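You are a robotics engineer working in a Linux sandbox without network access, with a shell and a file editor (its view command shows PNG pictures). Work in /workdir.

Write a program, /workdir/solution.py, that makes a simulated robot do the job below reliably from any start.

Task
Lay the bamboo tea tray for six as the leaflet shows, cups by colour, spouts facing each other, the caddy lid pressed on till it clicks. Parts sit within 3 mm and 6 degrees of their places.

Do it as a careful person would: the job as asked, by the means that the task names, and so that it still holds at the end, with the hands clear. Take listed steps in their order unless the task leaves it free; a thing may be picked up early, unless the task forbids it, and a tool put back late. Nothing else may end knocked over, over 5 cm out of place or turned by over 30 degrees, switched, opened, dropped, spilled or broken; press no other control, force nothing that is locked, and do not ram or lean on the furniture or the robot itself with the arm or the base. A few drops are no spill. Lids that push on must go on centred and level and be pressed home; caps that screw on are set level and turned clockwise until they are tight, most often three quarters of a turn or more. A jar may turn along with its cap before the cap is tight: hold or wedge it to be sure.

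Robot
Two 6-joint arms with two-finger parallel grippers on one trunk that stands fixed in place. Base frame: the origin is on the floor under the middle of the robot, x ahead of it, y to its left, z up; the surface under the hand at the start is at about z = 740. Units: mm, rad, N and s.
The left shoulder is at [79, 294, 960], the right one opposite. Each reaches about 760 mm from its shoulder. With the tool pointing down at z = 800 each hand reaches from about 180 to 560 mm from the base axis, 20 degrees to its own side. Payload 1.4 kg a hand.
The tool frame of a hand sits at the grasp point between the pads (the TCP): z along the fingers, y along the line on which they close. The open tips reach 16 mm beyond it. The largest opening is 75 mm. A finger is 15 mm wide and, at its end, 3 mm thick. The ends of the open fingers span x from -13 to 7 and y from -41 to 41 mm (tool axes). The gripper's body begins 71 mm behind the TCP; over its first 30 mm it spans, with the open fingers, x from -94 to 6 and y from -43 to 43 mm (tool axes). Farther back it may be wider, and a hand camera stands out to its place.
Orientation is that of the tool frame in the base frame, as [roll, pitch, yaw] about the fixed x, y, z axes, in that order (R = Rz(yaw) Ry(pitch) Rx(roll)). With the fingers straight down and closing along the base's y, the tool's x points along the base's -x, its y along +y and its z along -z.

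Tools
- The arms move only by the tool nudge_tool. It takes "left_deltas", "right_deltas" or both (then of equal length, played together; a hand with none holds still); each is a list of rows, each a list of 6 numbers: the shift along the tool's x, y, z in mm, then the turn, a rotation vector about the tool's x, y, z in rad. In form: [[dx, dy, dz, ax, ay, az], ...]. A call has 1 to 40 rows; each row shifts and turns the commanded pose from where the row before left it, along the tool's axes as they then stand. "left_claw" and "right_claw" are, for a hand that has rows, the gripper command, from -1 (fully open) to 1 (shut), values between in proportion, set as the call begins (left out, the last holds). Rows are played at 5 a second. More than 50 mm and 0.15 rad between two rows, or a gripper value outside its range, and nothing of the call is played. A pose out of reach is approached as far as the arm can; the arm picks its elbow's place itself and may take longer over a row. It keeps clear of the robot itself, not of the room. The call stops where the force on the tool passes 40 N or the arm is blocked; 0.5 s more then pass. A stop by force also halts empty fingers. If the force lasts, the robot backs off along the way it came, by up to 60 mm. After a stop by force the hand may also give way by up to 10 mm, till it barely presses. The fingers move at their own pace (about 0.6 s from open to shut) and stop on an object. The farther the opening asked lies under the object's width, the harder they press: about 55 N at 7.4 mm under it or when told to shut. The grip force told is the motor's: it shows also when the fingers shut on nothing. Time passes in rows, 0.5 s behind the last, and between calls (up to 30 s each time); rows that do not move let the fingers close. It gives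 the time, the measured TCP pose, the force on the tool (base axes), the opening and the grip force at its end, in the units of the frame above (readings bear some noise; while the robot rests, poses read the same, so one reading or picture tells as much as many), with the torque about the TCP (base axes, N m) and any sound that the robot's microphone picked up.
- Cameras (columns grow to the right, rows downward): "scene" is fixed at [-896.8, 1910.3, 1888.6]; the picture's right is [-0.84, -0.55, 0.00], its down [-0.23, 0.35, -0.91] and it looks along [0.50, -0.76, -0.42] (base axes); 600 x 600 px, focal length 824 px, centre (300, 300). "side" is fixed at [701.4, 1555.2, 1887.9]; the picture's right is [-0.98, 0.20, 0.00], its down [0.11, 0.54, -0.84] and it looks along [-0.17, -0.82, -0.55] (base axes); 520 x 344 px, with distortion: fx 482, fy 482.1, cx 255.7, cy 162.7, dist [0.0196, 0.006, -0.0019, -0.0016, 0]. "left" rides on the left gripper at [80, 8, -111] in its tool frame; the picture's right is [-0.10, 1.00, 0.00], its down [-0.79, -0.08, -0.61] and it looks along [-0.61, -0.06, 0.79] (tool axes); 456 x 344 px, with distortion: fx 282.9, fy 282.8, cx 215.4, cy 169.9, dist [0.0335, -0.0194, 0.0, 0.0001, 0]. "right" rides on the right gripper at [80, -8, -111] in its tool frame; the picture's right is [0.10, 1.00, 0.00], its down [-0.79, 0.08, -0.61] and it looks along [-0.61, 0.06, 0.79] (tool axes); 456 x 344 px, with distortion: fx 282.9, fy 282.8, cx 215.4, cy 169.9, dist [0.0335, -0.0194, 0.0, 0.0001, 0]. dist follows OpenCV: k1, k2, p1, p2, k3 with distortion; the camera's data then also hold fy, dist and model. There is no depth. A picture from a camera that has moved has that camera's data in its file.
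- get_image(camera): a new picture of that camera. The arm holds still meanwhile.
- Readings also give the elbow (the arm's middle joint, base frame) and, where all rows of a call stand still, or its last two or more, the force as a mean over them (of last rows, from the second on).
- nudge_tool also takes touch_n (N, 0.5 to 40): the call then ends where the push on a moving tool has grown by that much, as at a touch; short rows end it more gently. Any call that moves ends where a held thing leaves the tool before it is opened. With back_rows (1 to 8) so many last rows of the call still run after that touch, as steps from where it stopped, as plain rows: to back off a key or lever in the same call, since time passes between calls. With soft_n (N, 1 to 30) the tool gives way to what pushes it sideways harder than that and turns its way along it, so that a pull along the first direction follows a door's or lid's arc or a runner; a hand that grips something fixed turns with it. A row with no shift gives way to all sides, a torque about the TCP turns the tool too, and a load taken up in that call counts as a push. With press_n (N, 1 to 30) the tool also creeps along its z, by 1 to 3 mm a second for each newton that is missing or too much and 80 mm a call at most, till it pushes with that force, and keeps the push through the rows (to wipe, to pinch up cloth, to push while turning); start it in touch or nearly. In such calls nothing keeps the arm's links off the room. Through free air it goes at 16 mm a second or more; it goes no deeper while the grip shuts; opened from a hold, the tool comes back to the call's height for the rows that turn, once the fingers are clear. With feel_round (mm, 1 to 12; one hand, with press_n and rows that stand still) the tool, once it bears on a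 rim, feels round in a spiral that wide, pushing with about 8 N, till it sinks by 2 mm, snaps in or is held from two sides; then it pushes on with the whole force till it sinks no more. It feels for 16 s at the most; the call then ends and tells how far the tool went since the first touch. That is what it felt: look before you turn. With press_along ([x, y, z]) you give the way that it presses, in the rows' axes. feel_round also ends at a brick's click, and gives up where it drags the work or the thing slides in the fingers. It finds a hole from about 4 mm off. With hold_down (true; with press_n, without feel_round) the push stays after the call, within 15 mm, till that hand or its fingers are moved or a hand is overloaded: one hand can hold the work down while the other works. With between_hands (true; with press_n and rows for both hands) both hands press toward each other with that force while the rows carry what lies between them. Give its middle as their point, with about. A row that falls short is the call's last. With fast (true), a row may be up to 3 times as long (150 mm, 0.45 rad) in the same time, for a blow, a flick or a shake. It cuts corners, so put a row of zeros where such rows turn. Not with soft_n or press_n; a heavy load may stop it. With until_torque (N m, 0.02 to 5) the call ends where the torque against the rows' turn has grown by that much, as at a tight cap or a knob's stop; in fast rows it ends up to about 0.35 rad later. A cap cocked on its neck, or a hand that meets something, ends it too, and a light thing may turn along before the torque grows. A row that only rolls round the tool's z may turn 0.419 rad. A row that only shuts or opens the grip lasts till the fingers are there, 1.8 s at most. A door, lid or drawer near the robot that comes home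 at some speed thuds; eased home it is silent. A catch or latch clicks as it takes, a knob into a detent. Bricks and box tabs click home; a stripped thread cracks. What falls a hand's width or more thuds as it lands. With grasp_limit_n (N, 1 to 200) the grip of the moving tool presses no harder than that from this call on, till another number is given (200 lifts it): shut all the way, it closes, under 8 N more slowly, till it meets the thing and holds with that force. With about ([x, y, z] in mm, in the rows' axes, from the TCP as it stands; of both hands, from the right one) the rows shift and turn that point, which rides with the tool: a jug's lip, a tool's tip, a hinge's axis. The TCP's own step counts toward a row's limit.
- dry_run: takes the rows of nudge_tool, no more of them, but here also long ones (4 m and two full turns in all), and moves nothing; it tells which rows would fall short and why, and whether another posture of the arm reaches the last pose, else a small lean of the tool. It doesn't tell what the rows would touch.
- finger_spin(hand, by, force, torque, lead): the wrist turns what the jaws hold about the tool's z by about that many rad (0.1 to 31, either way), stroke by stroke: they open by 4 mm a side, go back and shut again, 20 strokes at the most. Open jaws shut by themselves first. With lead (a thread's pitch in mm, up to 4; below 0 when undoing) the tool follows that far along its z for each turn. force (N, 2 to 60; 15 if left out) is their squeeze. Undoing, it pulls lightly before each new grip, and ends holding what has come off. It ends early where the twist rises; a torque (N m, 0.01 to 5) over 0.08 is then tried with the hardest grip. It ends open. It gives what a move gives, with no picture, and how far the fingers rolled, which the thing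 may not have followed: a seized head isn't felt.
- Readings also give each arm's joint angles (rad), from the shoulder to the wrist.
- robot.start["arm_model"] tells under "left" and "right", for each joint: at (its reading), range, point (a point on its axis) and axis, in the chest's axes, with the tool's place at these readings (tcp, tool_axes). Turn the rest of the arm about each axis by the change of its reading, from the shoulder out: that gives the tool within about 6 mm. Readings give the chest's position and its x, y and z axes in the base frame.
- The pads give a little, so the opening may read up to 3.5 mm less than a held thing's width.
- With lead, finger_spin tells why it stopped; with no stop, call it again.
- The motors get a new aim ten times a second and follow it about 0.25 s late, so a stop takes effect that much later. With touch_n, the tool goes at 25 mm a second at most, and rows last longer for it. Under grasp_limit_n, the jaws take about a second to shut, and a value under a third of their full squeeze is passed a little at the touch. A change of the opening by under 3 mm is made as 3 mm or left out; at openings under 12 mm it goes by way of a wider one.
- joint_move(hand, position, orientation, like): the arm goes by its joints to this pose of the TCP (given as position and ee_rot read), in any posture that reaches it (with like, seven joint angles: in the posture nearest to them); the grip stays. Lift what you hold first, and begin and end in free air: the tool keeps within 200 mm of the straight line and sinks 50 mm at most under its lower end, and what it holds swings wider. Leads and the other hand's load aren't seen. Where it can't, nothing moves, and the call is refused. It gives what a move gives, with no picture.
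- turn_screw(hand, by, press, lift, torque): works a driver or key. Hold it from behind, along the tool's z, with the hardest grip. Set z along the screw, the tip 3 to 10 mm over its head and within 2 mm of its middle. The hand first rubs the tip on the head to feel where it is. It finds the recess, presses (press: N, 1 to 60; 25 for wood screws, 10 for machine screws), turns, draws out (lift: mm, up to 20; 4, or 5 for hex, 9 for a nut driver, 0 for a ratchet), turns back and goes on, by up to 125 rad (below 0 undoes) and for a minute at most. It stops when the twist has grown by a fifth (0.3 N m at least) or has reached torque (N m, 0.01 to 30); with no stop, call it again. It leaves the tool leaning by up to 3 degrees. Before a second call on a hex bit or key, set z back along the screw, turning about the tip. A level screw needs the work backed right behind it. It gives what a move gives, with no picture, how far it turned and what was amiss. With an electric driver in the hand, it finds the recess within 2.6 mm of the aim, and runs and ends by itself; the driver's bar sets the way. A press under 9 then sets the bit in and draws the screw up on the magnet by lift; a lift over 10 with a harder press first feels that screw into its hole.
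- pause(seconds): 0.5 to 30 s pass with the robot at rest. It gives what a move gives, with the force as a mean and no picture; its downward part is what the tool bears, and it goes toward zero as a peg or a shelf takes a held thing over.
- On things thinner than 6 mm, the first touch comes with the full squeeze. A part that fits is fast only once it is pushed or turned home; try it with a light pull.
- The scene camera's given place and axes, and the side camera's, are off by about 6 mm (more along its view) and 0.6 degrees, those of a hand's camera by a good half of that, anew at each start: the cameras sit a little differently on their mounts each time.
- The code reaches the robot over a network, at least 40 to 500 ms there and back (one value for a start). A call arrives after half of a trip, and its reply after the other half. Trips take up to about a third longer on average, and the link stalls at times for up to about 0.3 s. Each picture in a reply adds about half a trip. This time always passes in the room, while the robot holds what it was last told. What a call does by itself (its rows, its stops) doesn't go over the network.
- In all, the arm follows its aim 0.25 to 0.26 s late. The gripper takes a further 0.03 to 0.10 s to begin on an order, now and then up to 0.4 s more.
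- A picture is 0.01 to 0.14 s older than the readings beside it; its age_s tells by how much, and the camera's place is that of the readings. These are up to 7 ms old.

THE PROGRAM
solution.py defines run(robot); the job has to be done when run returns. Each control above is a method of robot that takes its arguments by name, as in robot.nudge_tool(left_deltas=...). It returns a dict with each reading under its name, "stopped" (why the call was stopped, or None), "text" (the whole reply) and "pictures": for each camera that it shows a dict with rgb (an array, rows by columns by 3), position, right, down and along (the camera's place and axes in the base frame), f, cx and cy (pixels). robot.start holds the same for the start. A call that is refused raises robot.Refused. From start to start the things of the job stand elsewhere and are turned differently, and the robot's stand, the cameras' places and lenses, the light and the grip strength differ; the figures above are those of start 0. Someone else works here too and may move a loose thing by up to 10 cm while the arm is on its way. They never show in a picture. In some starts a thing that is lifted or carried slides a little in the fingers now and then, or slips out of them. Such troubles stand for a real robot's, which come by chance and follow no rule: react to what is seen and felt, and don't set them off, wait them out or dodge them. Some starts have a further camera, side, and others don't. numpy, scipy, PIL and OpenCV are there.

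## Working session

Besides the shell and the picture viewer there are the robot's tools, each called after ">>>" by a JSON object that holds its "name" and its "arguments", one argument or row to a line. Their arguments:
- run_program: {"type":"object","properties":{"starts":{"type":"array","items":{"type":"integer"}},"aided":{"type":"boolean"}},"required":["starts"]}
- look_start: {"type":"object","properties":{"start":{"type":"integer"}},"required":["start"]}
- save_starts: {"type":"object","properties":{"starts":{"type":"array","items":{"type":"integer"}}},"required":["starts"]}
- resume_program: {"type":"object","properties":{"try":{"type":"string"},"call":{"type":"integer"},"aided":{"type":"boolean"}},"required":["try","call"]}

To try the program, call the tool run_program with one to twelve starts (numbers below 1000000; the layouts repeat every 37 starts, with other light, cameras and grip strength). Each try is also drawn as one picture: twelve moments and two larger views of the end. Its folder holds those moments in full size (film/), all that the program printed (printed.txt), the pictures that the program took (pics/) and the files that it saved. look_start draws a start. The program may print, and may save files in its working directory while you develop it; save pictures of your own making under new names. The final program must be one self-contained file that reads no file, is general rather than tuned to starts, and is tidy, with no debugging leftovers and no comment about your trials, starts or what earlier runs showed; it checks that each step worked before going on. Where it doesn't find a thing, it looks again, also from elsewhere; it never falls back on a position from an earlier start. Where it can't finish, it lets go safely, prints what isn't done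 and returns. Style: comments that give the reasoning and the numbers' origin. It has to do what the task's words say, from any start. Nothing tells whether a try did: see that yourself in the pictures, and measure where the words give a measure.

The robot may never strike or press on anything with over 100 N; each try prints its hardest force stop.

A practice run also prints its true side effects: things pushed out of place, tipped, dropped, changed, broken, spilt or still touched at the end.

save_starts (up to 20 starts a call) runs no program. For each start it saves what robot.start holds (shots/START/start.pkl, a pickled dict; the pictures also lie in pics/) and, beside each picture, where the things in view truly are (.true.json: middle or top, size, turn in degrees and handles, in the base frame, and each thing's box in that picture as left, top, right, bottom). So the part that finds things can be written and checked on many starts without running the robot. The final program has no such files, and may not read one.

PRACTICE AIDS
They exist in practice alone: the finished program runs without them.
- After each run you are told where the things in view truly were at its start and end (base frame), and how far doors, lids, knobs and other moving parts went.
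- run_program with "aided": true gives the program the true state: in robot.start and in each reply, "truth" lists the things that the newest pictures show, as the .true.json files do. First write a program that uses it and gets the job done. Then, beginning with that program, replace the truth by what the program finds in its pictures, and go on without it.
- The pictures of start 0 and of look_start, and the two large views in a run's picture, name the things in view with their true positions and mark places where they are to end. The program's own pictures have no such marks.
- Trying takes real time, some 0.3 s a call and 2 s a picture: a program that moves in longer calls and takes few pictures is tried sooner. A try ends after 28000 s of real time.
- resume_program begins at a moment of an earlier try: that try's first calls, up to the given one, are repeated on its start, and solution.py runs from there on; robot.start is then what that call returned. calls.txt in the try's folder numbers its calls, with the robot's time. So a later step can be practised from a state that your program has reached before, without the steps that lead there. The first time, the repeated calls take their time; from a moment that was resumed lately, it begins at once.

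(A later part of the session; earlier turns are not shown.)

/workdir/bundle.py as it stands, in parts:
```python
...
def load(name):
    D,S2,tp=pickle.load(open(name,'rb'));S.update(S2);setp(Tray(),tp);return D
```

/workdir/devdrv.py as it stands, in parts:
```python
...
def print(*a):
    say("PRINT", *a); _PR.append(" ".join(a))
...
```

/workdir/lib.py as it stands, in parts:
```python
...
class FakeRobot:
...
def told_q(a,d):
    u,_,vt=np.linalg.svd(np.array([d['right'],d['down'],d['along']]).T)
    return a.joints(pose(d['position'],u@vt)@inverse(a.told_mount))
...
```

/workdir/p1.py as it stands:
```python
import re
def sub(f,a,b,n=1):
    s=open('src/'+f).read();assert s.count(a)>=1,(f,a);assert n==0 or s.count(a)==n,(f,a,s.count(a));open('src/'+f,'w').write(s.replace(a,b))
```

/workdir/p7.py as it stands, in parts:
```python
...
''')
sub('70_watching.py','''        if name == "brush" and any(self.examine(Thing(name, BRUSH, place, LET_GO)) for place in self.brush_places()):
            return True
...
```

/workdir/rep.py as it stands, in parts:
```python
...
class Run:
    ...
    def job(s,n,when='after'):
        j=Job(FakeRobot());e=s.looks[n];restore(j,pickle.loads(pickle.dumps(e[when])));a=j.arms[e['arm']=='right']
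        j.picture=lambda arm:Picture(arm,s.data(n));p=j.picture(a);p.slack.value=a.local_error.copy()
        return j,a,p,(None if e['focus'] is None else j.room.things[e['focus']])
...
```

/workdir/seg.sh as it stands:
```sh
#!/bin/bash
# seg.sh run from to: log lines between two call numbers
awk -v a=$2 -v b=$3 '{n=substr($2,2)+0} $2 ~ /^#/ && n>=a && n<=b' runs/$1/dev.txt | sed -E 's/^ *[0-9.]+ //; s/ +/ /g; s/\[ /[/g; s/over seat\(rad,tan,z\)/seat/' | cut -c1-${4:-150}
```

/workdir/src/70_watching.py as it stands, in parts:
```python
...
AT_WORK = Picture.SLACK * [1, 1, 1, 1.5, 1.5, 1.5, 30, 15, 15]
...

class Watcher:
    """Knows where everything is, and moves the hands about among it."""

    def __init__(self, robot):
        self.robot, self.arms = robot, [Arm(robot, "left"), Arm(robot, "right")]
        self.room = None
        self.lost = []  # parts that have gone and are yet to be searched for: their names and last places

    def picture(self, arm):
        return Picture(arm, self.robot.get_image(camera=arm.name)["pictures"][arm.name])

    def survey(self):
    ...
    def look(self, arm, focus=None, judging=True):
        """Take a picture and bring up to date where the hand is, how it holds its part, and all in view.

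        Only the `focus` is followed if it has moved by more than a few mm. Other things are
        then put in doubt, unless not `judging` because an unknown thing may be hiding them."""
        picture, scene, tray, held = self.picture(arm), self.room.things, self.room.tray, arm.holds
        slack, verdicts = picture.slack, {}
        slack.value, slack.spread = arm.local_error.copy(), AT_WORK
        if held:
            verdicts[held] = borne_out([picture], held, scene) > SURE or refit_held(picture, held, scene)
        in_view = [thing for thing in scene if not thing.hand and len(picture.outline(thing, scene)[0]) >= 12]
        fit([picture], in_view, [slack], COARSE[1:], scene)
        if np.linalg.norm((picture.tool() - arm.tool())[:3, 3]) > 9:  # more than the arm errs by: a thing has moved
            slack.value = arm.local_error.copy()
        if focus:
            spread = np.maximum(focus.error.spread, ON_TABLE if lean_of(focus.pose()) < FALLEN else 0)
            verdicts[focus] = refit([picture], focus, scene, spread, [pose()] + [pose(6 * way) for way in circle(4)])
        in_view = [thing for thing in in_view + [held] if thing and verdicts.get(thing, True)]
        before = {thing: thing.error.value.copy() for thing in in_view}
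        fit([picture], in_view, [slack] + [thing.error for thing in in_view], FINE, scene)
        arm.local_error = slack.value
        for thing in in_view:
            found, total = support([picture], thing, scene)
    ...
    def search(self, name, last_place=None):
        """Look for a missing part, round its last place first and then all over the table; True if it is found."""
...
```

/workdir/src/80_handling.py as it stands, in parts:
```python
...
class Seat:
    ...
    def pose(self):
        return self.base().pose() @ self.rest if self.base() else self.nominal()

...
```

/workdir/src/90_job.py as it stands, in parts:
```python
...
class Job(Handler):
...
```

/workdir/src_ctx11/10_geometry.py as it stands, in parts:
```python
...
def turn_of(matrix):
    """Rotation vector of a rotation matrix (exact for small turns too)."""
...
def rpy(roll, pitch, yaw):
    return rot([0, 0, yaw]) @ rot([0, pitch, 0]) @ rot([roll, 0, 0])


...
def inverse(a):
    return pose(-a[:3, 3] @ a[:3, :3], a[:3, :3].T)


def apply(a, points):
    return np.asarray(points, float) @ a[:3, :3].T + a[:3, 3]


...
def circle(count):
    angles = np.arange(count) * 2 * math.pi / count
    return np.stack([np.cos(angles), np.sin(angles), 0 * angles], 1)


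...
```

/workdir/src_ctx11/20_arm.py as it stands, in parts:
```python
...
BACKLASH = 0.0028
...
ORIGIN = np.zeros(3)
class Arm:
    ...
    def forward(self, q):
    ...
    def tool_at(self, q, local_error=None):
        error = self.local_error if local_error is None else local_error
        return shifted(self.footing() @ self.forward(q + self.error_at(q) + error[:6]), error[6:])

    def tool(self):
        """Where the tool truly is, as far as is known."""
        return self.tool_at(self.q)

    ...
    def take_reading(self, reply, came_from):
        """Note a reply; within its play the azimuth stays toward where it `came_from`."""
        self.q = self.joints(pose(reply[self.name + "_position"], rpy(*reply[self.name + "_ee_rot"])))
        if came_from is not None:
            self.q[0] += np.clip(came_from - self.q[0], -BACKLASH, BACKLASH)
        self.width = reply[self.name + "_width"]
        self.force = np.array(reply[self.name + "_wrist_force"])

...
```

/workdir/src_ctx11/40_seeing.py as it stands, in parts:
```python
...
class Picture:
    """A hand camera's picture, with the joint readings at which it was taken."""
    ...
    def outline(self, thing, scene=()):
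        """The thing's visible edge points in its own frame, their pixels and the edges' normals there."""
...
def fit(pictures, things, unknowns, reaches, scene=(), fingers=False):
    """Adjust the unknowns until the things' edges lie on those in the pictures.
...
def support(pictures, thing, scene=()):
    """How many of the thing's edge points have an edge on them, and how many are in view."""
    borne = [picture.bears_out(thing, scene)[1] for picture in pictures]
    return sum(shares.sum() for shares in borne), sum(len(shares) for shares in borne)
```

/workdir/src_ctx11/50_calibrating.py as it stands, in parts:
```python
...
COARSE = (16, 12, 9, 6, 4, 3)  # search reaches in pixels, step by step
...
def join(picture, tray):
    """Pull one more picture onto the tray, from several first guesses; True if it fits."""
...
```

View /workdir/v/a.png

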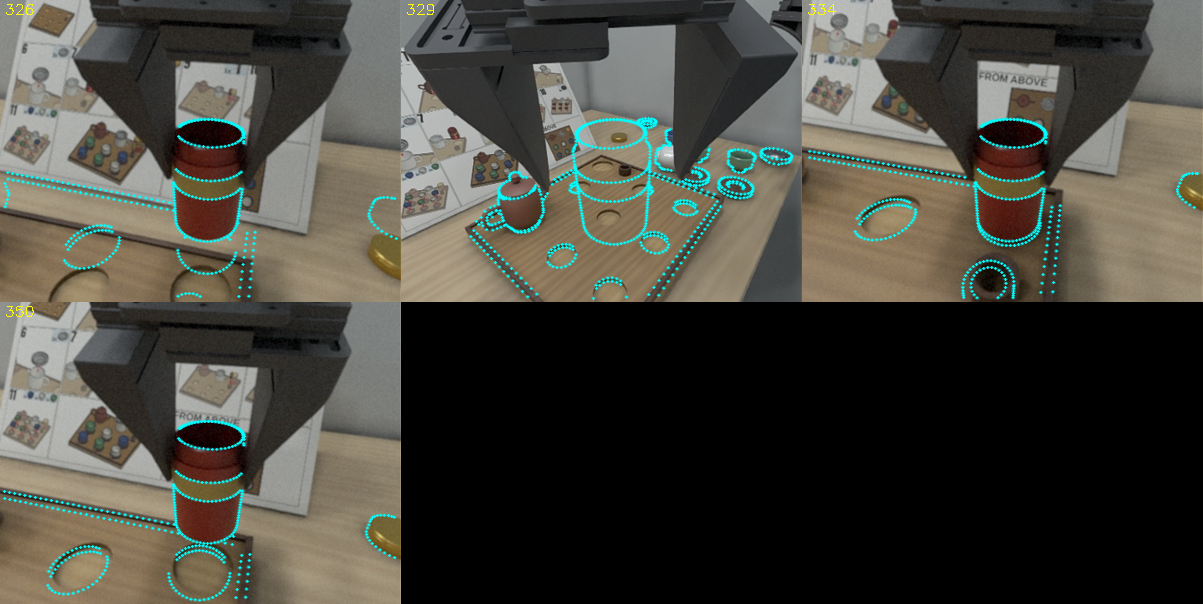

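```bash
cd /workdir && grep -n "COARSE\b.*=\|FINE.*=" src/50*.py | head -3; ./seg.sh 028_start17 305 334 150 | cut -c1-150 | tail -32; cat > h10.py <<'E'
from rep import *
r=Run('028_start17')
for n in (326,332,334,341,350,352,354):
    if n not in r.looks: continue
    j,a,p,f=r.job(n,'before');S=j.room.things;p.slack.spread=AT_WORK*3
    V=[t for t in S if not t.hand and len(p.outline(t,S)[0])>=12]
    best=None
    for dz in (0,-12,12):
      for dx in (0,-12,12):
        p.slack.value=np.r_[np.zeros(6),dx,0,dz];fit([p],V,[p.slack],(24,20,16)+COARSE[1:],S);s=support([p],S[0],S)
        if not best or s[0]>best[0][0]: best=(s,p.slack.value.copy())
    p.slack.value=best[1];d=inverse(a.tool_at(a.q,np.zeros(9)))@p.tool()
    print(n,a.q,'sup %d/%d'%best[0],(p.tool()-a.tool_at(a.q,np.zeros(9)))[:3,3],turn_of(d[:3,:3]),'local',a.local_error[6:])
E
python3 h10.py
```

```text
5:COARSE = (16, 12, 9, 6, 4, 3)  # search reaches in pixels, step by step
6:FINE = (4, 3, 2, 2)
20:        fit(pictures[::3], [], [error], COARSE, fingers=True)
#310 look tool[1. 0.3 2.1] tray 273/372 
#311 move 10 sh 0.44 steer err [-0.4 0.6 -1.2] turn 3
#312 look tool[0.2 -1.6 -0.4] tray 260/361 
#313 move 17 sh 0.48 steer err [-0.3 -0.3 -0.9] turn 8
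#314 look tool[-1. 0.5 -0.4] tray 301/414 
#314 EXAMINED caddy True [434.3 -157.3 759.9] -> [425.8 -159.7 762. ] lean 0
#314 PLAN caddy [425.8 -159.7 762. ] right cost 1.0 tilt 0.40 
#315 move 14 sh 0.41 steer err [-1.4 1. -0.8] turn 3
#316 look tool[-0.4 -1.4 0.6] focus[-0.1 -0. 0.1] sup 153/188 tray 320/423 
#317 move 11 sh 0.44 hop err [-1.1 0.9 -1.8] turn 5
#318 move 11 sh 0.44 hop err [-0.2 -0.1 0.5] turn 5
#319 move 3 sh 0.46 step err [0.6 -0.4 0.3] turn 5
#320 move 3 sh 0.47 step err [-0.6 -0.5 0.7] turn 6
#321 move 3 sh 0.49 step err [0.2 -0.5 -0.2] turn 5
#322 move 1 sh 0.49 step err [-0.1 -0.5 0.6] turn 6
#322 lower 0.8
#323 grip 0 -> 42.8 force [-0.9 0. 0.7]
#324 move 7 sh 0.42 steer err [-2.1 0.3 -2. ] turn 13
#325 move 8 sh 1.09 steer err [-6.7 -0.3 -2.7] turn 28
#326 look tool[0.1 0.8 -0.1] held[-2.1 0.1 -0.1][0. 0.3 -0. ] sup 136/172 | seat[-4.5 0.6 36.1] lean 1.9 tray 39/157 ['tray']
#326 PRINT Trying again, as the tray is not where it was.
#327 move 14 sh -0.03 steer err [4.4 2.3 -6.2] turn 25
#328 move 14 sh 0.24 steer err [-0.3 0.2 -0.1] turn 6
#329 look tool[0.6 -0.3 1.3] tray 186/236 
#329 TRAY [-1.8 2.1 -0.1] -0.2
#329 PLAN caddy [268.6 -368.8 901.6] held right cost 0.5 tilt -0.30 
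#330 move 14 sh -0.10 steer err [1. -1.1 -0.8] turn 12
#331 move 14 sh 1.04 steer err [-0.5 -0. 0.6] turn 6
#332 look tool[-1.1 -0. 0. ] held[-0. -0. -0.][0.1 -0.1 -0. ] sup 137/171 | seat[-0.6 0.2 30.5] lean 0.1 tray 57/167 
#332 line up [0. 0. 0.] q [14.8 103.9 83.1 96.2 -2.3 5.9]
#333 move 4 sh 1.06 steer err [-5.9 -0.2 -6.3] turn 24
#334 look tool[-0.3 0.2 0.3] held[-0.3 0.2 0.2][-0.2 -0.1 0.1] sup 135/172 | seat[-5.7 0.2 8.9] lean 1.1 tray 54/172 ['tray']
326 [ 0.14  1.09  0.71  1.07 -0.02  0.05] sup 49/160 [ 4.25  1.85 -0.89] [ 0.   -0.   -0.01] local [0. 0. 0.]
332 [ 0.15  1.04  0.83  0.96 -0.02  0.06] sup 109/162 [-5.77  1.9   0.24] [ 0.01 -0.    0.  ] local [0. 0. 0.]
334 [ 0.15  1.06  0.88  0.92 -0.02  0.05] sup 112/159 [-6.01  2.    0.07] [ 0. -0. -0.] local [-0.89 -0.05  0.11]
341 [ 0.14  1.06  0.78  1.   -0.02  0.05] sup 112/162 [-5.99  1.2  -0.61] [-0. -0. -0.] local [0. 0. 0.]
350 [ 0.15  1.05  0.77  0.99 -0.03  0.05] sup 133/181 [-5.26  1.49 -0.96] [-0.  0.  0.] local [0. 0. 0.]
352 [ 0.15  1.06  0.88  0.92 -0.03  0.05] sup 112/167 [-5.48  2.14  0.4 ] [ 0.01 -0.   -0.  ] local [-1.12 -0.07 -0.1 ]
354 [ 0.15  1.07  0.87  0.88 -0.02  0.05] sup 118/174 [-4.85  0.41 -0.27] [ 0. -0. -0.] local [-2.24 -0.2   0.51]
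```

```bash
cd /workdir && cat > h11.py <<'E'
from rep import *
for run in sorted(os.path.basename(d) for d in glob.glob('runs/02[68]_start*')):
    r=Run(run);j=Job(FakeRobot());D=[]
    for n,e in r.looks.items():
        k=e['arm']=='right';a=j.arms[k];d=json.load(open(r.files[n]));q=e['after']['arms'][k]['q']
        t=told_q(a,d);t[0]=q[0]+np.sign(t[0]-q[0])*max(abs(t[0]-q[0])-BACKLASH,0)
        D.append((np.linalg.norm((a.forward(t)-a.forward(q))[:3,3]),n,d.get('age_s')))
    D.sort(reverse=True);v=np.array([d[0] for d in D]);print(run,len(D),'median %.2f p90 %.2f'%(np.median(v),np.quantile(v,.9)),[(round(float(a),1),n) for a,n,_ in D[:6]])
print(d.keys())
E
python3 h11.py; sed -n 325,327p runs/028_start17/calls.txt | cut -c1-200
```

```text
026_start10 191 median 1.05 p90 1.52 [(1.9, 544), (1.8, 538), (1.8, 290), (1.8, 300), (1.7, 298), (1.7, 547)]
026_start11 235 median 0.35 p90 0.93 [(1.5, 649), (1.3, 322), (1.3, 647), (1.2, 596), (1.2, 625), (1.2, 590)]
026_start4 281 median 0.57 p90 1.53 [(2.1, 415), (2.1, 401), (2.1, 405), (2.1, 187), (2.0, 828), (2.0, 165)]
026_start5 171 median 0.72 p90 1.08 [(2.3, 647), (2.1, 524), (2.0, 621), (1.5, 619), (1.4, 136), (1.3, 134)]
026_start6 205 median 0.86 p90 1.15 [(1.5, 506), (1.4, 126), (1.3, 56), (1.3, 553), (1.3, 105), (1.3, 82)]
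026_start7 223 median 0.36 p90 0.88 [(2.2, 201), (2.2, 381), (1.5, 173), (1.5, 591), (1.2, 164), (1.2, 139)]
026_start8 179 median 0.79 p90 1.08 [(1.8, 708), (1.4, 162), (1.3, 475), (1.3, 626), (1.3, 503), (1.3, 490)]
026_start9 190 median 0.78 p90 1.34 [(2.3, 421), (1.6, 187), (1.6, 285), (1.6, 248), (1.6, 280), (1.5, 231)]
028_start12 269 median 0.77 p90 1.12 [(1.8, 437), (1.7, 390), (1.5, 922), (1.4, 897), (1.4, 730), (1.3, 719)]
028_start13 143 median 0.81 p90 1.24 [(1.8, 381), (1.5, 301), (1.4, 447), (1.4, 144), (1.4, 401), (1.4, 405)]
028_start14 129 median 0.63 p90 1.29 [(1.9, 281), (1.8, 406), (1.6, 203), (1.6, 307), (1.6, 285), (1.5, 305)]
028_start15 172 median 0.39 p90 1.02 [(1.4, 341), (1.3, 449), (1.3, 211), (1.3, 614), (1.3, 136), (1.2, 471)]
028_start16 157 median 0.55 p90 1.33 [(1.7, 257), (1.6, 358), (1.6, 431), (1.6, 416), (1.6, 154), (1.5, 437)]
028_start17 167 median 1.00 p90 1.63 [(6.6, 326), (3.5, 587), (3.3, 522), (3.0, 243), (2.9, 257), (2.6, 186)]
dict_keys(['position', 'right', 'down', 'along', 'f', 'cx', 'cy', 'fy', 'dist', 'model', 'age_s'])
325 743.4 s nudge_tool
326 743.7 s get_image
327 747.9 s nudge_tool
```

```bash
cd /workdir && cat > h12.py <<'E'
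from rep import *
for run in ('026_start10','026_start4','026_start7','028_start17'):
    r=Run(run);j=Job(FakeRobot());D={0:[],1:[]}
    for n,e in r.looks.items():
        k=e['arm']=='right';a=j.arms[k];d=json.load(open(r.files[n]));q=e['after']['arms'][k]['q']
        t=told_q(a,d);t[0]=q[0]
        D[k].append(np.r_[(inverse(a.forward(q))@a.forward(t))[:3,3],1000*(t-q)[1:]])
    for k in D: print(run,k,'median',np.median(D[k],0),'spread',np.std(D[k],0))
    c=[l.split() for l in open(r.dir+'/calls.txt')];print('  image takes',np.median([float(b[1])-float(a[1]) for a,b in zip(c,c[1:]) if b[-1]=='get_image' and a[0].isdigit()]))
E
python3 h12.py
```

```text
026_start10 0 median [-0.52 -0.07 -0.25  0.36 -1.92  0.51 -0.08 -0.31] spread [0.24 0.18 0.23 1.7  3.06 1.87 0.82 0.8 ]
026_start10 1 median [ 0.83 -0.61 -0.28 -5.24  9.39 -4.76 -1.2  -0.53] spread [0.44 0.4  0.25 2.54 5.23 3.05 0.77 0.93]
  image takes 0.10000000000013642
026_start4 0 median [ 0.13  0.06 -0.21 -1.17  1.18  0.24  0.36 -0.45] spread [0.27 0.19 0.25 1.48 2.62 1.87 0.78 0.92]
026_start4 1 median [ 0.38  0.05 -0.04 -2.19  4.1  -1.95 -0.08  1.41] spread [0.39 0.35 0.29 2.54 4.7  2.77 0.87 1.19]
  image takes 0.20000000000004547
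026_start7 0 median [ 0.04 -0.   -0.05 -1.15  1.89 -1.38  0.07 -0.44] spread [0.25 0.14 0.23 1.1  2.03 1.47 0.86 0.91]
026_start7 1 median [ 0.1  -0.12 -0.19 -1.33  1.78 -0.73 -1.09  1.16] spread [0.3  0.29 0.25 1.56 2.99 1.86 0.85 0.94]
  image takes 0.19999999999998863
028_start17 0 median [-0.44 -0.31  0.05  2.73 -4.87  2.96 -1.77 -0.43] spread [0.34 0.24 0.23 1.85 3.9  2.3  0.82 1.04]
028_start17 1 median [ 0.63 -0.25 -0.   -1.23  2.5   0.14 -0.84 -1.77] spread [0.87 0.28 0.61 1.68 3.67 2.34 1.06 0.99]
  image takes 0.20000000000004547
```

```bash
cd /workdir && cat > h13.py <<'E'
from rep import *
import re
for run in sorted(os.path.basename(d) for d in glob.glob('runs/02[68]_start*')):
    r=Run(run);low=[]
    for l in open(r.dir+'/dev.txt'):
        m=re.search(r'#(\d+) +look.*tray (\d+)/(\d+)',l)
        if m and int(m.group(3))>=40 and int(m.group(2))<0.5*int(m.group(3)): low.append(int(m.group(1)))
    out=[]
    for n in low[:12]:
        j,a,p,f=r.job(n,'before');S=j.room.things;p.slack.spread=AT_WORK
        V=[t for t in S if not t.hand and len(p.outline(t,S)[0])>=12];res=[]
        def sc(): x=np.sum([support([p],t,S) for t in V],0);return x[0]/x[1]
        for R,sh in ((COARSE[1:],0),((24,20)+COARSE,0),(COARSE[1:],1)):
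            best=(0,0)
            for s in (5*circle(4) if sh else [ORIGIN]):
                p.slack.value=a.local_error+np.r_[np.zeros(6),s];fit([p],V,[p.slack],R,S);best=max(best,(sc(),np.linalg.norm((p.tool()-a.tool())[:3,3])))
            res.append('%.2f(%.0f)'%best)
        out.append('%d:'%n+'/'.join(res))
    print(run,len(low),len(r.looks),*out)
E
python3 h13.py
```

```text
026_start10 11 191 260:0.73(2)/0.73(2)/0.73(2) 262:0.71(1)/0.72(1)/0.68(0) 266:0.71(0)/0.71(0)/0.71(0) 273:0.71(1)/0.71(1)/0.71(1) 275:0.72(0)/0.71(0)/0.72(0) 277:0.70(0)/0.70(0)/0.70(0) 283:0.70(0)/0.70(0)/0.70(0) 290:0.71(0)/0.72(0)/0.71(1) 298:0.72(1)/0.72(1)/0.72(1) 300:0.70(0)/0.70(0)/0.70(0) 359:0.64(1)/0.64(1)/0.58(1)
026_start11 20 235 288:0.67(1)/0.67(1)/0.61(3) 290:0.66(0)/0.66(0)/0.55(3) 292:0.64(0)/0.64(0)/0.50(5) 294:0.66(1)/0.67(1)/0.51(5) 296:0.65(1)/0.65(1)/0.56(3) 300:0.66(0)/0.66(0)/0.57(3) 303:0.66(0)/0.66(0)/0.46(5) 305:0.66(0)/0.66(0)/0.51(5) 310:0.66(0)/0.66(0)/0.55(3) 328:0.68(0)/0.68(0)/0.68(1) 334:0.69(0)/0.69(0)/0.70(1) 343:0.69(0)/0.69(0)/0.68(1)
026_start4 6 281 419:0.68(1)/0.68(1)/0.57(1) 424:0.68(0)/0.68(0)/0.53(3) 611:0.50(2)/0.55(2)/0.47(3) 613:0.60(0)/0.60(0)/0.48(2) 619:0.61(0)/0.61(0)/0.43(2) 762:0.69(2)/0.69(2)/0.68(2)
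026_start5 0 171
026_start6 1 205 602:0.72(2)/0.72(2)/0.72(2)
026_start7 3 223 519:0.61(2)/0.63(2)/0.63(2) 521:0.64(0)/0.64(0)/0.50(2) 619:0.68(3)/0.68(3)/0.68(3)
026_start8 2 179 411:0.71(2)/0.70(2)/0.69(2) 462:0.39(2)/0.75(5)/0.75(5)
026_start9 4 190 497:0.62(1)/0.62(1)/0.48(3) 558:0.75(1)/0.75(1)/0.75(2) 562:0.75(0)/0.75(0)/0.72(1) 570:0.74(1)/0.74(1)/0.65(1)
028_start12 0 269
028_start13 2 143 369:0.69(2)/0.69(2)/0.69(2) 391:0.72(1)/0.72(1)/0.71(2)
028_start14 1 129 283:0.62(1)/0.63(1)/0.63(1)
028_start15 1 172 356:0.64(1)/0.64(1)/0.61(0)
028_start16 0 157
028_start17 10 167 186:0.33(2)/0.74(6)/0.74(6) 253:0.56(2)/0.56(3)/0.55(3) 297:0.37(3)/0.63(7)/0.62(7) 326:0.23(1)/0.23(1)/0.23(2) 332:0.37(1)/0.65(5)/0.66(5) 334:0.38(1)/0.66(5)/0.65(5) 341:0.41(1)/0.64(5)/0.64(5) 343:0.38(0)/0.59(4)/0.60(4) 350:0.38(1)/0.70(5)/0.70(5) 524:0.58(3)/0.61(4)/0.61(4)
```

```bash
cd /workdir && cat > p11.py <<'E'
from p1 import sub
sub('70_watching.py','''        return Picture(arm, self.robot.get_image(camera=arm.name)["pictures"][arm.name])
''','''        """A picture is a little older than its readings, so it counts only once the arm has come to rest."""
        for _ in range(4):
            before, reply = arm.tool(), self.robot.get_image(camera=arm.name)
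            arm.take_reading(reply, arm.q[0])
            if math.dist(before[:3, 3], arm.tool()[:3, 3]) < 1:
                break
        return Picture(arm, reply["pictures"][arm.name])
''')
sub('70_watching.py','''        slack, verdicts = picture.slack, {}
        slack.value, slack.spread = arm.local_error.copy(), AT_WORK
''','''        slack, verdicts = picture.slack, {}
        slack.value, slack.spread = arm.local_error.copy(), AT_WORK
''')
sub('70_watching.py','''        fit([picture], in_view, [slack], COARSE[1:], scene)
        if np.linalg.norm((picture.tool() - arm.tool())[:3, 3]) > 9:  # more than the arm errs by: a thing has moved
            slack.value = arm.local_error.copy()
''','''        take_bearings(picture, in_view, scene)
''')
sub('70_watching.py','''class Watcher:
''','''def take_bearings(picture, landmarks, scene):
    """Fit the hand's pose to things that are known, searching farther afield if they don't bear it out at first."""
    slack, start = picture.slack, picture.slack.value
    best = (0.0, start)
    for reaches in (COARSE[1:], (24, 20) + COARSE):
        slack.value = start.copy()
        fit([picture], landmarks, [slack], reaches, scene)
        found, total = np.sum([(0, 1)] + [support([picture], thing, scene) for thing in landmarks], axis=0)
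        # The arm errs by under 9 mm; if it seems to be more, a thing has moved.
        if math.dist(picture.tool()[:3, 3], picture.arm.tool()[:3, 3]) < 9 and found / total > 1.1 * best[0]:
            best = (found / total, slack.value)
        if best[0] > 0.55:
            break
    slack.value = best[1]


class Watcher:
''')
E
python3 p11.py && ./build.sh && cat > h14.py <<'E'
from rep import *
r=Run('028_start17')
for n in (186,297,332,334,316):
    j,a,p,f=r.job(n,'before');t=a.tool();p=j.look(a,f);print(n,(a.tool()-t)[:3,3],support([p],j.room.tray,j.room.things))
E
python3 h14.py
```

```text
2599 solution.py
186 [-5.11 -1.41 -3.98] (np.float64(235.02672848688536), 312)
297 [-6.86 -1.08 -1.92] (np.float64(164.43056665686743), 262)
332 [-3.28  0.65 -0.34] (np.float64(110.90349278684468), 161)
334 [-2.32  0.9  -0.3 ] (np.float64(117.26462886531102), 158)
316 [-0.44 -1.44  0.59] (np.float64(320.50644538402304), 423)
```

>>> {"name": "run_program", "arguments": {
  "starts": [18,19,20,21,22,23,4,8]
}}

```text
start 18: the program ran to its end; ended at 0 s after 1 calls; force stops 0; side effects: none; picture: runs/029_start18/film.png
truly, at the start (base frame, mm): bamboo tea tray middle [454.0, 4.0, 759.0], turned -87.0 degrees; cup stand middle [307.0, 207.0, 748.0], turned -90.0 degrees; green tea cup middle [404.0, -294.0, 758.0], turned -82.0 degrees; cup stand middle [291.0, -213.0, 748.0], turned -179.0 degrees; white tea cup middle [388.0, 285.0, 758.0], turned -115.0 degrees; cup stand middle [395.0, 207.0, 748.0], turned -93.0 degrees; blue tea cup middle [520.0, -358.0, 758.0], turned 108.0 degrees; cup stand middle [395.0, -213.0, 748.0], turned -84.0 degrees; blue tea cup middle [467.0, 240.0, 758.0], turned -89.0 degrees; cup stand middle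 [542.0, 212.0, 748.0], turned 100.0 degrees; green tea cup middle [307.0, -296.0, 758.0], turned -26.0 degrees; cup stand middle [503.0, -219.0, 748.0], turned -84.0 degrees; white tea cup middle [297.0, 279.0, 758.0], turned -90.0 degrees; clay teapot middle [490.0, 413.0, 771.0], turned 3.0 degrees; tea infuser middle [372.0, 419.0, 762.0], turned -62.0 degrees; teapot lid middle [629.0, 209.0, 755.0], turned -82.0 degrees
truly, at the end (base frame, mm): bamboo tea tray middle [454.0, 4.0, 759.0], turned -87.0 degrees; cup stand middle [307.0, 207.0, 748.0], turned -90.0 degrees; green tea cup middle [404.0, -294.0, 758.0], turned -82.0 degrees; cup stand middle [291.0, -213.0, 748.0], turned -179.0 degrees; white tea cup middle [388.0, 285.0, 758.0], turned -115.0 degrees; cup stand middle [395.0, 207.0, 748.0], turned -93.0 degrees; blue tea cup middle [520.0, -358.0, 758.0], turned 108.0 degrees; cup stand middle [395.0, -213.0, 748.0], turned -84.0 degrees; blue tea cup middle [467.0, 240.0, 758.0], turned -89.0 degrees; cup stand middle [542.0, 212.0, 748.0], turned 100.0 degrees; green tea cup middle [307.0, -296.0, 758.0], turned -26.0 degrees; cup stand middle [503.0, -219.0, 748.0], turned -84.0 degrees; white tea cup middle [297.0, 279.0, 758.0], turned -90.0 degrees; clay teapot middle [490.0, 413.0, 771.0], turned 3.0 degrees; tea infuser middle [372.0, 419.0, 762.0], turned -62.0 degrees; teapot lid middle [629.0, 209.0, 755.0], turned -82.0 degrees
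lf.arms}
                   ~~~~~~~~~~~~^^^^^
  File "solution.py", line 1801, in picture
    arm.take_reading(reply, arm.q[0])
    ~~~~~~~~~~~~~~~~^^^^^^^^^^^^^^^^^
  File "solution.py", line 239, in take_reading
    self.q = self.joints(pose(reply[self.name + "_position"], rpy(*reply[self.name + "_ee_rot"])))
                              ~~~~~^^^^^^^^^^^^^^^^^^^^^^^^^
KeyError: 'left_position'

t=0 troubles -1 []

start 19: the program ran to its end; ended at 0 s after 1 calls; force stops 0; side effects: none; picture: runs/029_start19/film.png
truly, at the start (base frame, mm): bamboo tea tray middle [425.0, -5.0, 759.0], turned -90.0 degrees; cup stand middle [298.0, 203.0, 748.0], turned 40.0 degrees; green tea cup middle [391.0, -399.0, 758.0], turned 56.0 degrees; cup stand middle [404.0, -314.0, 748.0], turned 104.0 degrees; white tea cup middle [401.0, 279.0, 758.0], turned -74.0 degrees; cup stand middle [542.0, 401.0, 748.0], turned -41.0 degrees; blue tea cup middle [488.0, -321.0, 758.0], turned -112.0 degrees; cup stand middle [406.0, -215.0, 748.0], turned -169.0 degrees; blue tea cup middle [527.0, 292.0, 758.0], turned -85.0 degrees; cup stand middle [642.0, 323.0, 748.0], turned 171.0 degrees; green tea cup middle [302.0, -289.0, 758.0], turned 165.0 degrees; cup stand middle [302.0, -205.0, 748.0], turned 60.0 degrees; white tea cup middle [317.0, 295.0, 758.0], turned 70.0 degrees; clay teapot middle [393.0, 383.0, 771.0], turned 0.0 degrees; tea infuser middle [294.0, 391.0, 762.0], turned -93.0 degrees; teapot lid middle [567.0, 203.0, 755.0], turned 88.0 degrees
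truly, at the end (base frame, mm): bamboo tea tray middle [425.0, -5.0, 759.0], turned -90.0 degrees; cup stand middle [298.0, 203.0, 748.0], turned 40.0 degrees; green tea cup middle [391.0, -399.0, 758.0], turned 56.0 degrees; cup stand middle [404.0, -314.0, 748.0], turned 104.0 degrees; white tea cup middle [401.0, 279.0, 758.0], turned -74.0 degrees; cup stand middle [542.0, 401.0, 748.0], turned -41.0 degrees; blue tea cup middle [488.0, -321.0, 758.0], turned -112.0 degrees; cup stand middle [406.0, -215.0, 748.0], turned -169.0 degrees; blue tea cup middle [527.0, 292.0, 758.0], turned -85.0 degrees; cup stand middle [642.0, 323.0, 748.0], turned 171.0 degrees; green tea cup middle [302.0, -289.0, 758.0], turned 165.0 degrees; cup stand middle [302.0, -205.0, 748.0], turned 60.0 degrees; white tea cup middle [317.0, 295.0, 758.0], turned 70.0 degrees; clay teapot middle [393.0, 383.0, 771.0], turned 0.0 degrees; tea infuser middle [294.0, 391.0, 762.0], turned -93.0 degrees; teapot lid middle [567.0, 203.0, 755.0], turned 88.0 degrees
lf.arms}
                   ~~~~~~~~~~~~^^^^^
  File "solution.py", line 1801, in picture
    arm.take_reading(reply, arm.q[0])
    ~~~~~~~~~~~~~~~~^^^^^^^^^^^^^^^^^
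  File "solution.py", line 239, in take_reading
    self.q = self.joints(pose(reply[self.name + "_position"], rpy(*reply[self.name + "_ee_rot"])))
                              ~~~~~^^^^^^^^^^^^^^^^^^^^^^^^^
KeyError: 'left_position'

t=0 troubles -1 []

start 20: the program ran to its end; ended at 0 s after 1 calls; force stops 0; side effects: none; picture: runs/029_start20/film.png
truly, at the start (base frame, mm): bamboo tea tray middle [443.0, -6.0, 759.0], turned -94.0 degrees; cup stand middle [299.0, 200.0, 748.0], turned -7.0 degrees; green tea cup middle [412.0, -294.0, 758.0], turned -81.0 degrees; cup stand middle [307.0, -217.0, 748.0], turned -90.0 degrees; white tea cup middle [354.0, 277.0, 758.0], turned -84.0 degrees; cup stand middle [528.0, 409.0, 748.0], turned 70.0 degrees; blue tea cup middle [487.0, -297.0, 758.0], turned -91.0 degrees; cup stand middle [401.0, -215.0, 748.0], turned -80.0 degrees; blue tea cup middle [534.0, 299.0, 758.0], turned -74.0 degrees; cup stand middle [451.0, 226.0, 748.0], turned 176.0 degrees; green tea cup middle [321.0, -284.0, 758.0], turned -180.0 degrees; cup stand middle [486.0, -210.0, 748.0], turned -94.0 degrees; white tea cup middle [282.0, 322.0, 758.0], turned 13.0 degrees; clay teapot middle [395.0, 380.0, 771.0], turned 179.0 degrees; tea infuser middle [272.0, 405.0, 762.0], turned 95.0 degrees; teapot lid middle [556.0, 213.0, 755.0], turned -111.0 degrees
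truly, at the end (base frame, mm): bamboo tea tray middle [443.0, -6.0, 759.0], turned -94.0 degrees; cup stand middle [299.0, 200.0, 748.0], turned -7.0 degrees; green tea cup middle [412.0, -294.0, 758.0], turned -81.0 degrees; cup stand middle [307.0, -217.0, 748.0], turned -90.0 degrees; white tea cup middle [354.0, 277.0, 758.0], turned -84.0 degrees; cup stand middle [528.0, 409.0, 748.0], turned 70.0 degrees; blue tea cup middle [487.0, -297.0, 758.0], turned -91.0 degrees; cup stand middle [401.0, -215.0, 748.0], turned -80.0 degrees; blue tea cup middle [534.0, 299.0, 758.0], turned -74.0 degrees; cup stand middle [451.0, 226.0, 748.0], turned 176.0 degrees; green tea cup middle [321.0, -284.0, 758.0], turned -180.0 degrees; cup stand middle [486.0, -210.0, 748.0], turned -94.0 degrees; white tea cup middle [282.0, 322.0, 758.0], turned 13.0 degrees; clay teapot middle [395.0, 380.0, 771.0], turned 179.0 degrees; tea infuser middle [272.0, 405.0, 762.0], turned 95.0 degrees; teapot lid middle [556.0, 213.0, 755.0], turned -111.0 degrees
lf.arms}
                   ~~~~~~~~~~~~^^^^^
  File "solution.py", line 1801, in picture
    arm.take_reading(reply, arm.q[0])
    ~~~~~~~~~~~~~~~~^^^^^^^^^^^^^^^^^
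  File "solution.py", line 239, in take_reading
    self.q = self.joints(pose(reply[self.name + "_position"], rpy(*reply[self.name + "_ee_rot"])))
                              ~~~~~^^^^^^^^^^^^^^^^^^^^^^^^^
KeyError: 'left_position'

t=0 troubles -1 []

start 21: the program ran to its end; ended at 0 s after 1 calls; force stops 0; side effects: none; picture: runs/029_start21/film.png
truly, at the start (base frame, mm): bamboo tea tray middle [417.0, -10.0, 759.0], turned 171.0 degrees; cup stand middle [301.0, 206.0, 748.0], turned -81.0 degrees; green tea cup middle [426.0, -335.0, 758.0], turned -88.0 degrees; cup stand middle [317.0, -229.0, 748.0], turned -79.0 degrees; white tea cup middle [342.0, 290.0, 758.0], turned 63.0 degrees; cup stand middle [553.0, 218.0, 748.0], turned 177.0 degrees; blue tea cup middle [467.0, -243.0, 758.0], turned -11.0 degrees; cup stand middle [395.0, -217.0, 748.0], turned -90.0 degrees; blue tea cup middle [412.0, 213.0, 758.0], turned 1.0 degrees; cup stand middle [433.0, 298.0, 748.0], turned -128.0 degrees; green tea cup middle [348.0, -309.0, 758.0], turned -78.0 degrees; cup stand middle [626.0, -349.0, 748.0], turned -92.0 degrees; white tea cup middle [266.0, 301.0, 758.0], turned -177.0 degrees; clay teapot middle [455.0, 391.0, 771.0], turned 3.0 degrees; tea infuser middle [353.0, 417.0, 762.0], turned -83.0 degrees; teapot lid middle [681.0, 281.0, 755.0], turned 172.0 degrees
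truly, at the end (base frame, mm): bamboo tea tray middle [417.0, -10.0, 759.0], turned 171.0 degrees; cup stand middle [301.0, 206.0, 748.0], turned -81.0 degrees; green tea cup middle [426.0, -335.0, 758.0], turned -88.0 degrees; cup stand middle [317.0, -229.0, 748.0], turned -79.0 degrees; white tea cup middle [342.0, 290.0, 758.0], turned 63.0 degrees; cup stand middle [553.0, 218.0, 748.0], turned 177.0 degrees; blue tea cup middle [467.0, -243.0, 758.0], turned -11.0 degrees; cup stand middle [395.0, -217.0, 748.0], turned -90.0 degrees; blue tea cup middle [412.0, 213.0, 758.0], turned 1.0 degrees; cup stand middle [433.0, 298.0, 748.0], turned -128.0 degrees; green tea cup middle [348.0, -309.0, 758.0], turned -78.0 degrees; cup stand middle [626.0, -349.0, 748.0], turned -92.0 degrees; white tea cup middle [266.0, 301.0, 758.0], turned -177.0 degrees; clay teapot middle [455.0, 391.0, 771.0], turned 3.0 degrees; tea infuser middle [353.0, 417.0, 762.0], turned -83.0 degrees; teapot lid middle [681.0, 281.0, 755.0], turned 172.0 degrees
lf.arms}
                   ~~~~~~~~~~~~^^^^^
  File "solution.py", line 1801, in picture
    arm.take_reading(reply, arm.q[0])
    ~~~~~~~~~~~~~~~~^^^^^^^^^^^^^^^^^
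  File "solution.py", line 239, in take_reading
    self.q = self.joints(pose(reply[self.name + "_position"], rpy(*reply[self.name + "_ee_rot"])))
                              ~~~~~^^^^^^^^^^^^^^^^^^^^^^^^^
KeyError: 'left_position'

t=0 troubles -1 []

start 22: the program ran to its end; ended at 0 s after 1 calls; force stops 0; side effects: none; picture: runs/029_start22/film.png
truly, at the start (base frame, mm): bamboo tea tray middle [368.0, -1.0, 759.0], turned -90.0 degrees; cup stand middle [189.0, 207.0, 748.0], turned -67.0 degrees; green tea cup middle [346.0, -309.0, 758.0], turned 70.0 degrees; cup stand middle [260.0, -207.0, 748.0], turned -76.0 degrees; white tea cup middle [334.0, 289.0, 758.0], turned 152.0 degrees; cup stand middle [301.0, 205.0, 748.0], turned -81.0 degrees; blue tea cup middle [434.0, -279.0, 758.0], turned -84.0 degrees; cup stand middle [351.0, -196.0, 748.0], turned -90.0 degrees; blue tea cup middle [495.0, 212.0, 758.0], turned -49.0 degrees; cup stand middle [483.0, 345.0, 748.0], turned 169.0 degrees; green tea cup middle [227.0, -305.0, 758.0], turned -119.0 degrees; cup stand middle [547.0, -387.0, 748.0], turned -170.0 degrees; white tea cup middle [239.0, 327.0, 758.0], turned -89.0 degrees; clay teapot middle [370.0, 383.0, 771.0], turned -170.0 degrees; tea infuser middle [208.0, 412.0, 762.0], turned 168.0 degrees; teapot lid middle [596.0, 150.0, 755.0], turned -115.0 degrees
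truly, at the end (base frame, mm): bamboo tea tray middle [368.0, -1.0, 759.0], turned -90.0 degrees; cup stand middle [189.0, 207.0, 748.0], turned -67.0 degrees; green tea cup middle [346.0, -309.0, 758.0], turned 70.0 degrees; cup stand middle [260.0, -207.0, 748.0], turned -76.0 degrees; white tea cup middle [334.0, 289.0, 758.0], turned 152.0 degrees; cup stand middle [301.0, 205.0, 748.0], turned -81.0 degrees; blue tea cup middle [434.0, -279.0, 758.0], turned -84.0 degrees; cup stand middle [351.0, -196.0, 748.0], turned -90.0 degrees; blue tea cup middle [495.0, 212.0, 758.0], turned -49.0 degrees; cup stand middle [483.0, 345.0, 748.0], turned 169.0 degrees; green tea cup middle [227.0, -305.0, 758.0], turned -119.0 degrees; cup stand middle [547.0, -387.0, 748.0], turned -170.0 degrees; white tea cup middle [239.0, 327.0, 758.0], turned -89.0 degrees; clay teapot middle [370.0, 383.0, 771.0], turned -170.0 degrees; tea infuser middle [208.0, 412.0, 762.0], turned 168.0 degrees; teapot lid middle [596.0, 150.0, 755.0], turned -115.0 degrees
lf.arms}
                   ~~~~~~~~~~~~^^^^^
  File "solution.py", line 1801, in picture
    arm.take_reading(reply, arm.q[0])
    ~~~~~~~~~~~~~~~~^^^^^^^^^^^^^^^^^
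  File "solution.py", line 239, in take_reading
    self.q = self.joints(pose(reply[self.name + "_position"], rpy(*reply[self.name + "_ee_rot"])))
                              ~~~~~^^^^^^^^^^^^^^^^^^^^^^^^^
KeyError: 'left_position'

t=0 troubles -1 []

start 23: the program ran to its end; ended at 0 s after 1 calls; force stops 0; side effects: none; picture: runs/029_start23/film.png
truly, at the start (base frame, mm): bamboo tea tray middle [440.0, -1.0, 759.0], turned -91.0 degrees; cup stand middle [298.0, 389.0, 748.0], turned -66.0 degrees; green tea cup middle [407.0, -301.0, 758.0], turned -99.0 degrees; cup stand middle [299.0, -211.0, 748.0], turned -152.0 degrees; white tea cup middle [300.0, 215.0, 758.0], turned -88.0 degrees; cup stand middle [399.0, 202.0, 748.0], turned -86.0 degrees; blue tea cup middle [490.0, -269.0, 758.0], turned 88.0 degrees; cup stand middle [387.0, -212.0, 748.0], turned -96.0 degrees; blue tea cup middle [414.0, 292.0, 758.0], turned -69.0 degrees; cup stand middle [489.0, 198.0, 748.0], turned -92.0 degrees; green tea cup middle [288.0, -327.0, 758.0], turned -98.0 degrees; cup stand middle [630.0, -317.0, 748.0], turned 24.0 degrees; white tea cup middle [303.0, 299.0, 758.0], turned -101.0 degrees; clay teapot middle [582.0, 392.0, 771.0], turned 90.0 degrees; tea infuser middle [432.0, 412.0, 762.0], turned 124.0 degrees; teapot lid middle [687.0, 276.0, 755.0], turned -45.0 degrees
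truly, at the end (base frame, mm): bamboo tea tray middle [440.0, -1.0, 759.0], turned -91.0 degrees; cup stand middle [298.0, 389.0, 748.0], turned -66.0 degrees; green tea cup middle [407.0, -301.0, 758.0], turned -99.0 degrees; cup stand middle [299.0, -211.0, 748.0], turned -152.0 degrees; white tea cup middle [300.0, 215.0, 758.0], turned -88.0 degrees; cup stand middle [399.0, 202.0, 748.0], turned -86.0 degrees; blue tea cup middle [490.0, -269.0, 758.0], turned 88.0 degrees; cup stand middle [387.0, -212.0, 748.0], turned -96.0 degrees; blue tea cup middle [414.0, 292.0, 758.0], turned -69.0 degrees; cup stand middle [489.0, 198.0, 748.0], turned -92.0 degrees; green tea cup middle [288.0, -327.0, 758.0], turned -98.0 degrees; cup stand middle [630.0, -317.0, 748.0], turned 24.0 degrees; white tea cup middle [303.0, 299.0, 758.0], turned -101.0 degrees; clay teapot middle [582.0, 392.0, 771.0], turned 90.0 degrees; tea infuser middle [432.0, 412.0, 762.0], turned 124.0 degrees; teapot lid middle [687.0, 276.0, 755.0], turned -45.0 degrees
lf.arms}
                   ~~~~~~~~~~~~^^^^^
  File "solution.py", line 1801, in picture
    arm.take_reading(reply, arm.q[0])
    ~~~~~~~~~~~~~~~~^^^^^^^^^^^^^^^^^
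  File "solution.py", line 239, in take_reading
    self.q = self.joints(pose(reply[self.name + "_position"], rpy(*reply[self.name + "_ee_rot"])))
                              ~~~~~^^^^^^^^^^^^^^^^^^^^^^^^^
KeyError: 'left_position'

t=0 troubles -1 []

start 4: the program ran to its end; ended at 0 s after 1 calls; force stops 0; side effects: none; picture: runs/029_start4/film.png
truly, at the start (base frame, mm): bamboo tea tray middle [460.0, 6.0, 759.0], turned -94.0 degrees; cup stand middle [284.0, 236.0, 748.0], turned -166.0 degrees; green tea cup middle [415.0, -394.0, 758.0], turned -7.0 degrees; cup stand middle [291.0, -240.0, 748.0], turned -168.0 degrees; white tea cup middle [378.0, 316.0, 758.0], turned -81.0 degrees; cup stand middle [428.0, 225.0, 748.0], turned -79.0 degrees; blue tea cup middle [455.0, -313.0, 758.0], turned -86.0 degrees; cup stand middle [392.0, -224.0, 748.0], turned -92.0 degrees; blue tea cup middle [499.0, 396.0, 758.0], turned 74.0 degrees; cup stand middle [697.0, 321.0, 748.0], turned 49.0 degrees; green tea cup middle [325.0, -321.0, 758.0], turned -93.0 degrees; cup stand middle [473.0, -231.0, 748.0], turned -97.0 degrees; white tea cup middle [287.0, 310.0, 758.0], turned -91.0 degrees; clay teapot middle [366.0, 409.0, 771.0], turned -10.0 degrees; tea infuser middle [455.0, 303.0, 762.0], turned -81.0 degrees; teapot lid middle [552.0, 240.0, 755.0], turned -89.0 degrees
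truly, at the end (base frame, mm): bamboo tea tray middle [460.0, 6.0, 759.0], turned -94.0 degrees; cup stand middle [284.0, 236.0, 748.0], turned -166.0 degrees; green tea cup middle [415.0, -394.0, 758.0], turned -7.0 degrees; cup stand middle [291.0, -240.0, 748.0], turned -168.0 degrees; white tea cup middle [378.0, 316.0, 758.0], turned -81.0 degrees; cup stand middle [428.0, 225.0, 748.0], turned -79.0 degrees; blue tea cup middle [455.0, -313.0, 758.0], turned -86.0 degrees; cup stand middle [392.0, -224.0, 748.0], turned -92.0 degrees; blue tea cup middle [499.0, 396.0, 758.0], turned 74.0 degrees; cup stand middle [697.0, 321.0, 748.0], turned 49.0 degrees; green tea cup middle [325.0, -321.0, 758.0], turned -93.0 degrees; cup stand middle [473.0, -231.0, 748.0], turned -97.0 degrees; white tea cup middle [287.0, 310.0, 758.0], turned -91.0 degrees; clay teapot middle [366.0, 409.0, 771.0], turned -10.0 degrees; tea infuser middle [455.0, 303.0, 762.0], turned -81.0 degrees; teapot lid middle [552.0, 240.0, 755.0], turned -89.0 degrees
lf.arms}
                   ~~~~~~~~~~~~^^^^^
  File "solution.py", line 1801, in picture
    arm.take_reading(reply, arm.q[0])
    ~~~~~~~~~~~~~~~~^^^^^^^^^^^^^^^^^
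  File "solution.py", line 239, in take_reading
    self.q = self.joints(pose(reply[self.name + "_position"], rpy(*reply[self.name + "_ee_rot"])))
                              ~~~~~^^^^^^^^^^^^^^^^^^^^^^^^^
KeyError: 'left_position'

t=0 troubles -1 []

start 8: the program ran to its end; ended at 0 s after 1 calls; force stops 0; side effects: none; picture: runs/029_start8/film.png
truly, at the start (base frame, mm): bamboo tea tray middle [372.0, -94.0, 759.0], turned -89.0 degrees; cup stand middle [306.0, 113.0, 748.0], turned -179.0 degrees; green tea cup middle [352.0, -503.0, 758.0], turned 68.0 degrees; cup stand middle [238.0, -313.0, 748.0], turned -92.0 degrees; white tea cup middle [288.0, 187.0, 758.0], turned -90.0 degrees; cup stand middle [605.0, 271.0, 748.0], turned -132.0 degrees; blue tea cup middle [410.0, -418.0, 758.0], turned 97.0 degrees; cup stand middle [341.0, -323.0, 748.0], turned 94.0 degrees; blue tea cup middle [431.0, 204.0, 758.0], turned -92.0 degrees; cup stand middle [386.0, 122.0, 748.0], turned -75.0 degrees; green tea cup middle [265.0, -411.0, 758.0], turned -92.0 degrees; cup stand middle [452.0, -310.0, 748.0], turned 99.0 degrees; white tea cup middle [214.0, 176.0, 758.0], turned 78.0 degrees; clay teapot middle [327.0, 319.0, 771.0], turned 3.0 degrees; tea infuser middle [209.0, 315.0, 762.0], turned -63.0 degrees; teapot lid middle [513.0, 147.0, 755.0], turned -86.0 degrees
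truly, at the end (base frame, mm): bamboo tea tray middle [372.0, -94.0, 759.0], turned -89.0 degrees; cup stand middle [306.0, 113.0, 748.0], turned -179.0 degrees; green tea cup middle [352.0, -503.0, 758.0], turned 68.0 degrees; cup stand middle [238.0, -313.0, 748.0], turned -92.0 degrees; white tea cup middle [288.0, 187.0, 758.0], turned -90.0 degrees; cup stand middle [605.0, 271.0, 748.0], turned -132.0 degrees; blue tea cup middle [410.0, -418.0, 758.0], turned 97.0 degrees; cup stand middle [341.0, -323.0, 748.0], turned 94.0 degrees; blue tea cup middle [431.0, 204.0, 758.0], turned -92.0 degrees; cup stand middle [386.0, 122.0, 748.0], turned -75.0 degrees; green tea cup middle [265.0, -411.0, 758.0], turned -92.0 degrees; cup stand middle [452.0, -310.0, 748.0], turned 99.0 degrees; white tea cup middle [214.0, 176.0, 758.0], turned 78.0 degrees; clay teapot middle [327.0, 319.0, 771.0], turned 3.0 degrees; tea infuser middle [209.0, 315.0, 762.0], turned -63.0 degrees; teapot lid middle [513.0, 147.0, 755.0], turned -86.0 degrees
lf.arms}
                   ~~~~~~~~~~~~^^^^^
  File "solution.py", line 1801, in picture
    arm.take_reading(reply, arm.q[0])
    ~~~~~~~~~~~~~~~~^^^^^^^^^^^^^^^^^
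  File "solution.py", line 239, in take_reading
    self.q = self.joints(pose(reply[self.name + "_position"], rpy(*reply[self.name + "_ee_rot"])))
                              ~~~~~^^^^^^^^^^^^^^^^^^^^^^^^^
KeyError: 'left_position'

t=0 troubles -1 []
```

```bash
cd /workdir && cat > h15.py <<'E'
from lib import *
for s in sorted(glob.glob('shots/*/start.pkl'))[:8]:
    S=pickle.load(open(s,'rb'))
    print(s,[apply(inverse(pose(S[h+'_position'],rpy(*S[h+'_ee_rot']))),S['pictures'][h]['position']) for h in('left','right')])
print(S['pictures']['left']['position'],S['left_ee_rot'])
E
python3 h15.py; cat smoke.py | head -40
```

```text
shots/0/start.pkl [array([  80.65,    8.03, -111.52]), array([  81.38,   -7.53, -110.12])]
shots/1/start.pkl [array([  81.04,    7.75, -111.45]), array([  81.31,   -7.14, -109.94])]
shots/10/start.pkl [array([  80.13,    7.13, -111.68]), array([  80.69,   -9.2 , -109.86])]
shots/11/start.pkl [array([  80.25,    8.1 , -111.88]), array([  80.49,   -6.99, -109.86])]
shots/12/start.pkl [array([  80.06,    7.64, -111.44]), array([  79.72,   -8.58, -110.07])]
shots/13/start.pkl [array([  80.64,    7.49, -111.82]), array([  80.86,   -9.17, -109.92])]
shots/14/start.pkl [array([  80.61,    7.58, -111.68]), array([  81.37,   -7.85, -109.71])]
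shots/15/start.pkl [array([  80.61,    8.41, -111.58]), array([  80.86,   -7.32, -110.17])]
[ 228.1  134.7 1074. ] [-3.129, 0.002, 3.138]
import pickle,numpy as np,runpy,os
os.chdir('/tmp')
class R:
    class Refused(Exception):pass
    start=pickle.load(open('/workdir/shots/0/start.pkl','rb'))
    def nudge_tool(s,**k): return dict(s.start,stopped=None)
    def pause(s,**k): return dict(s.start,stopped=None)
runpy.run_path('/workdir/solution.py')['run'](R());print('ok')
```

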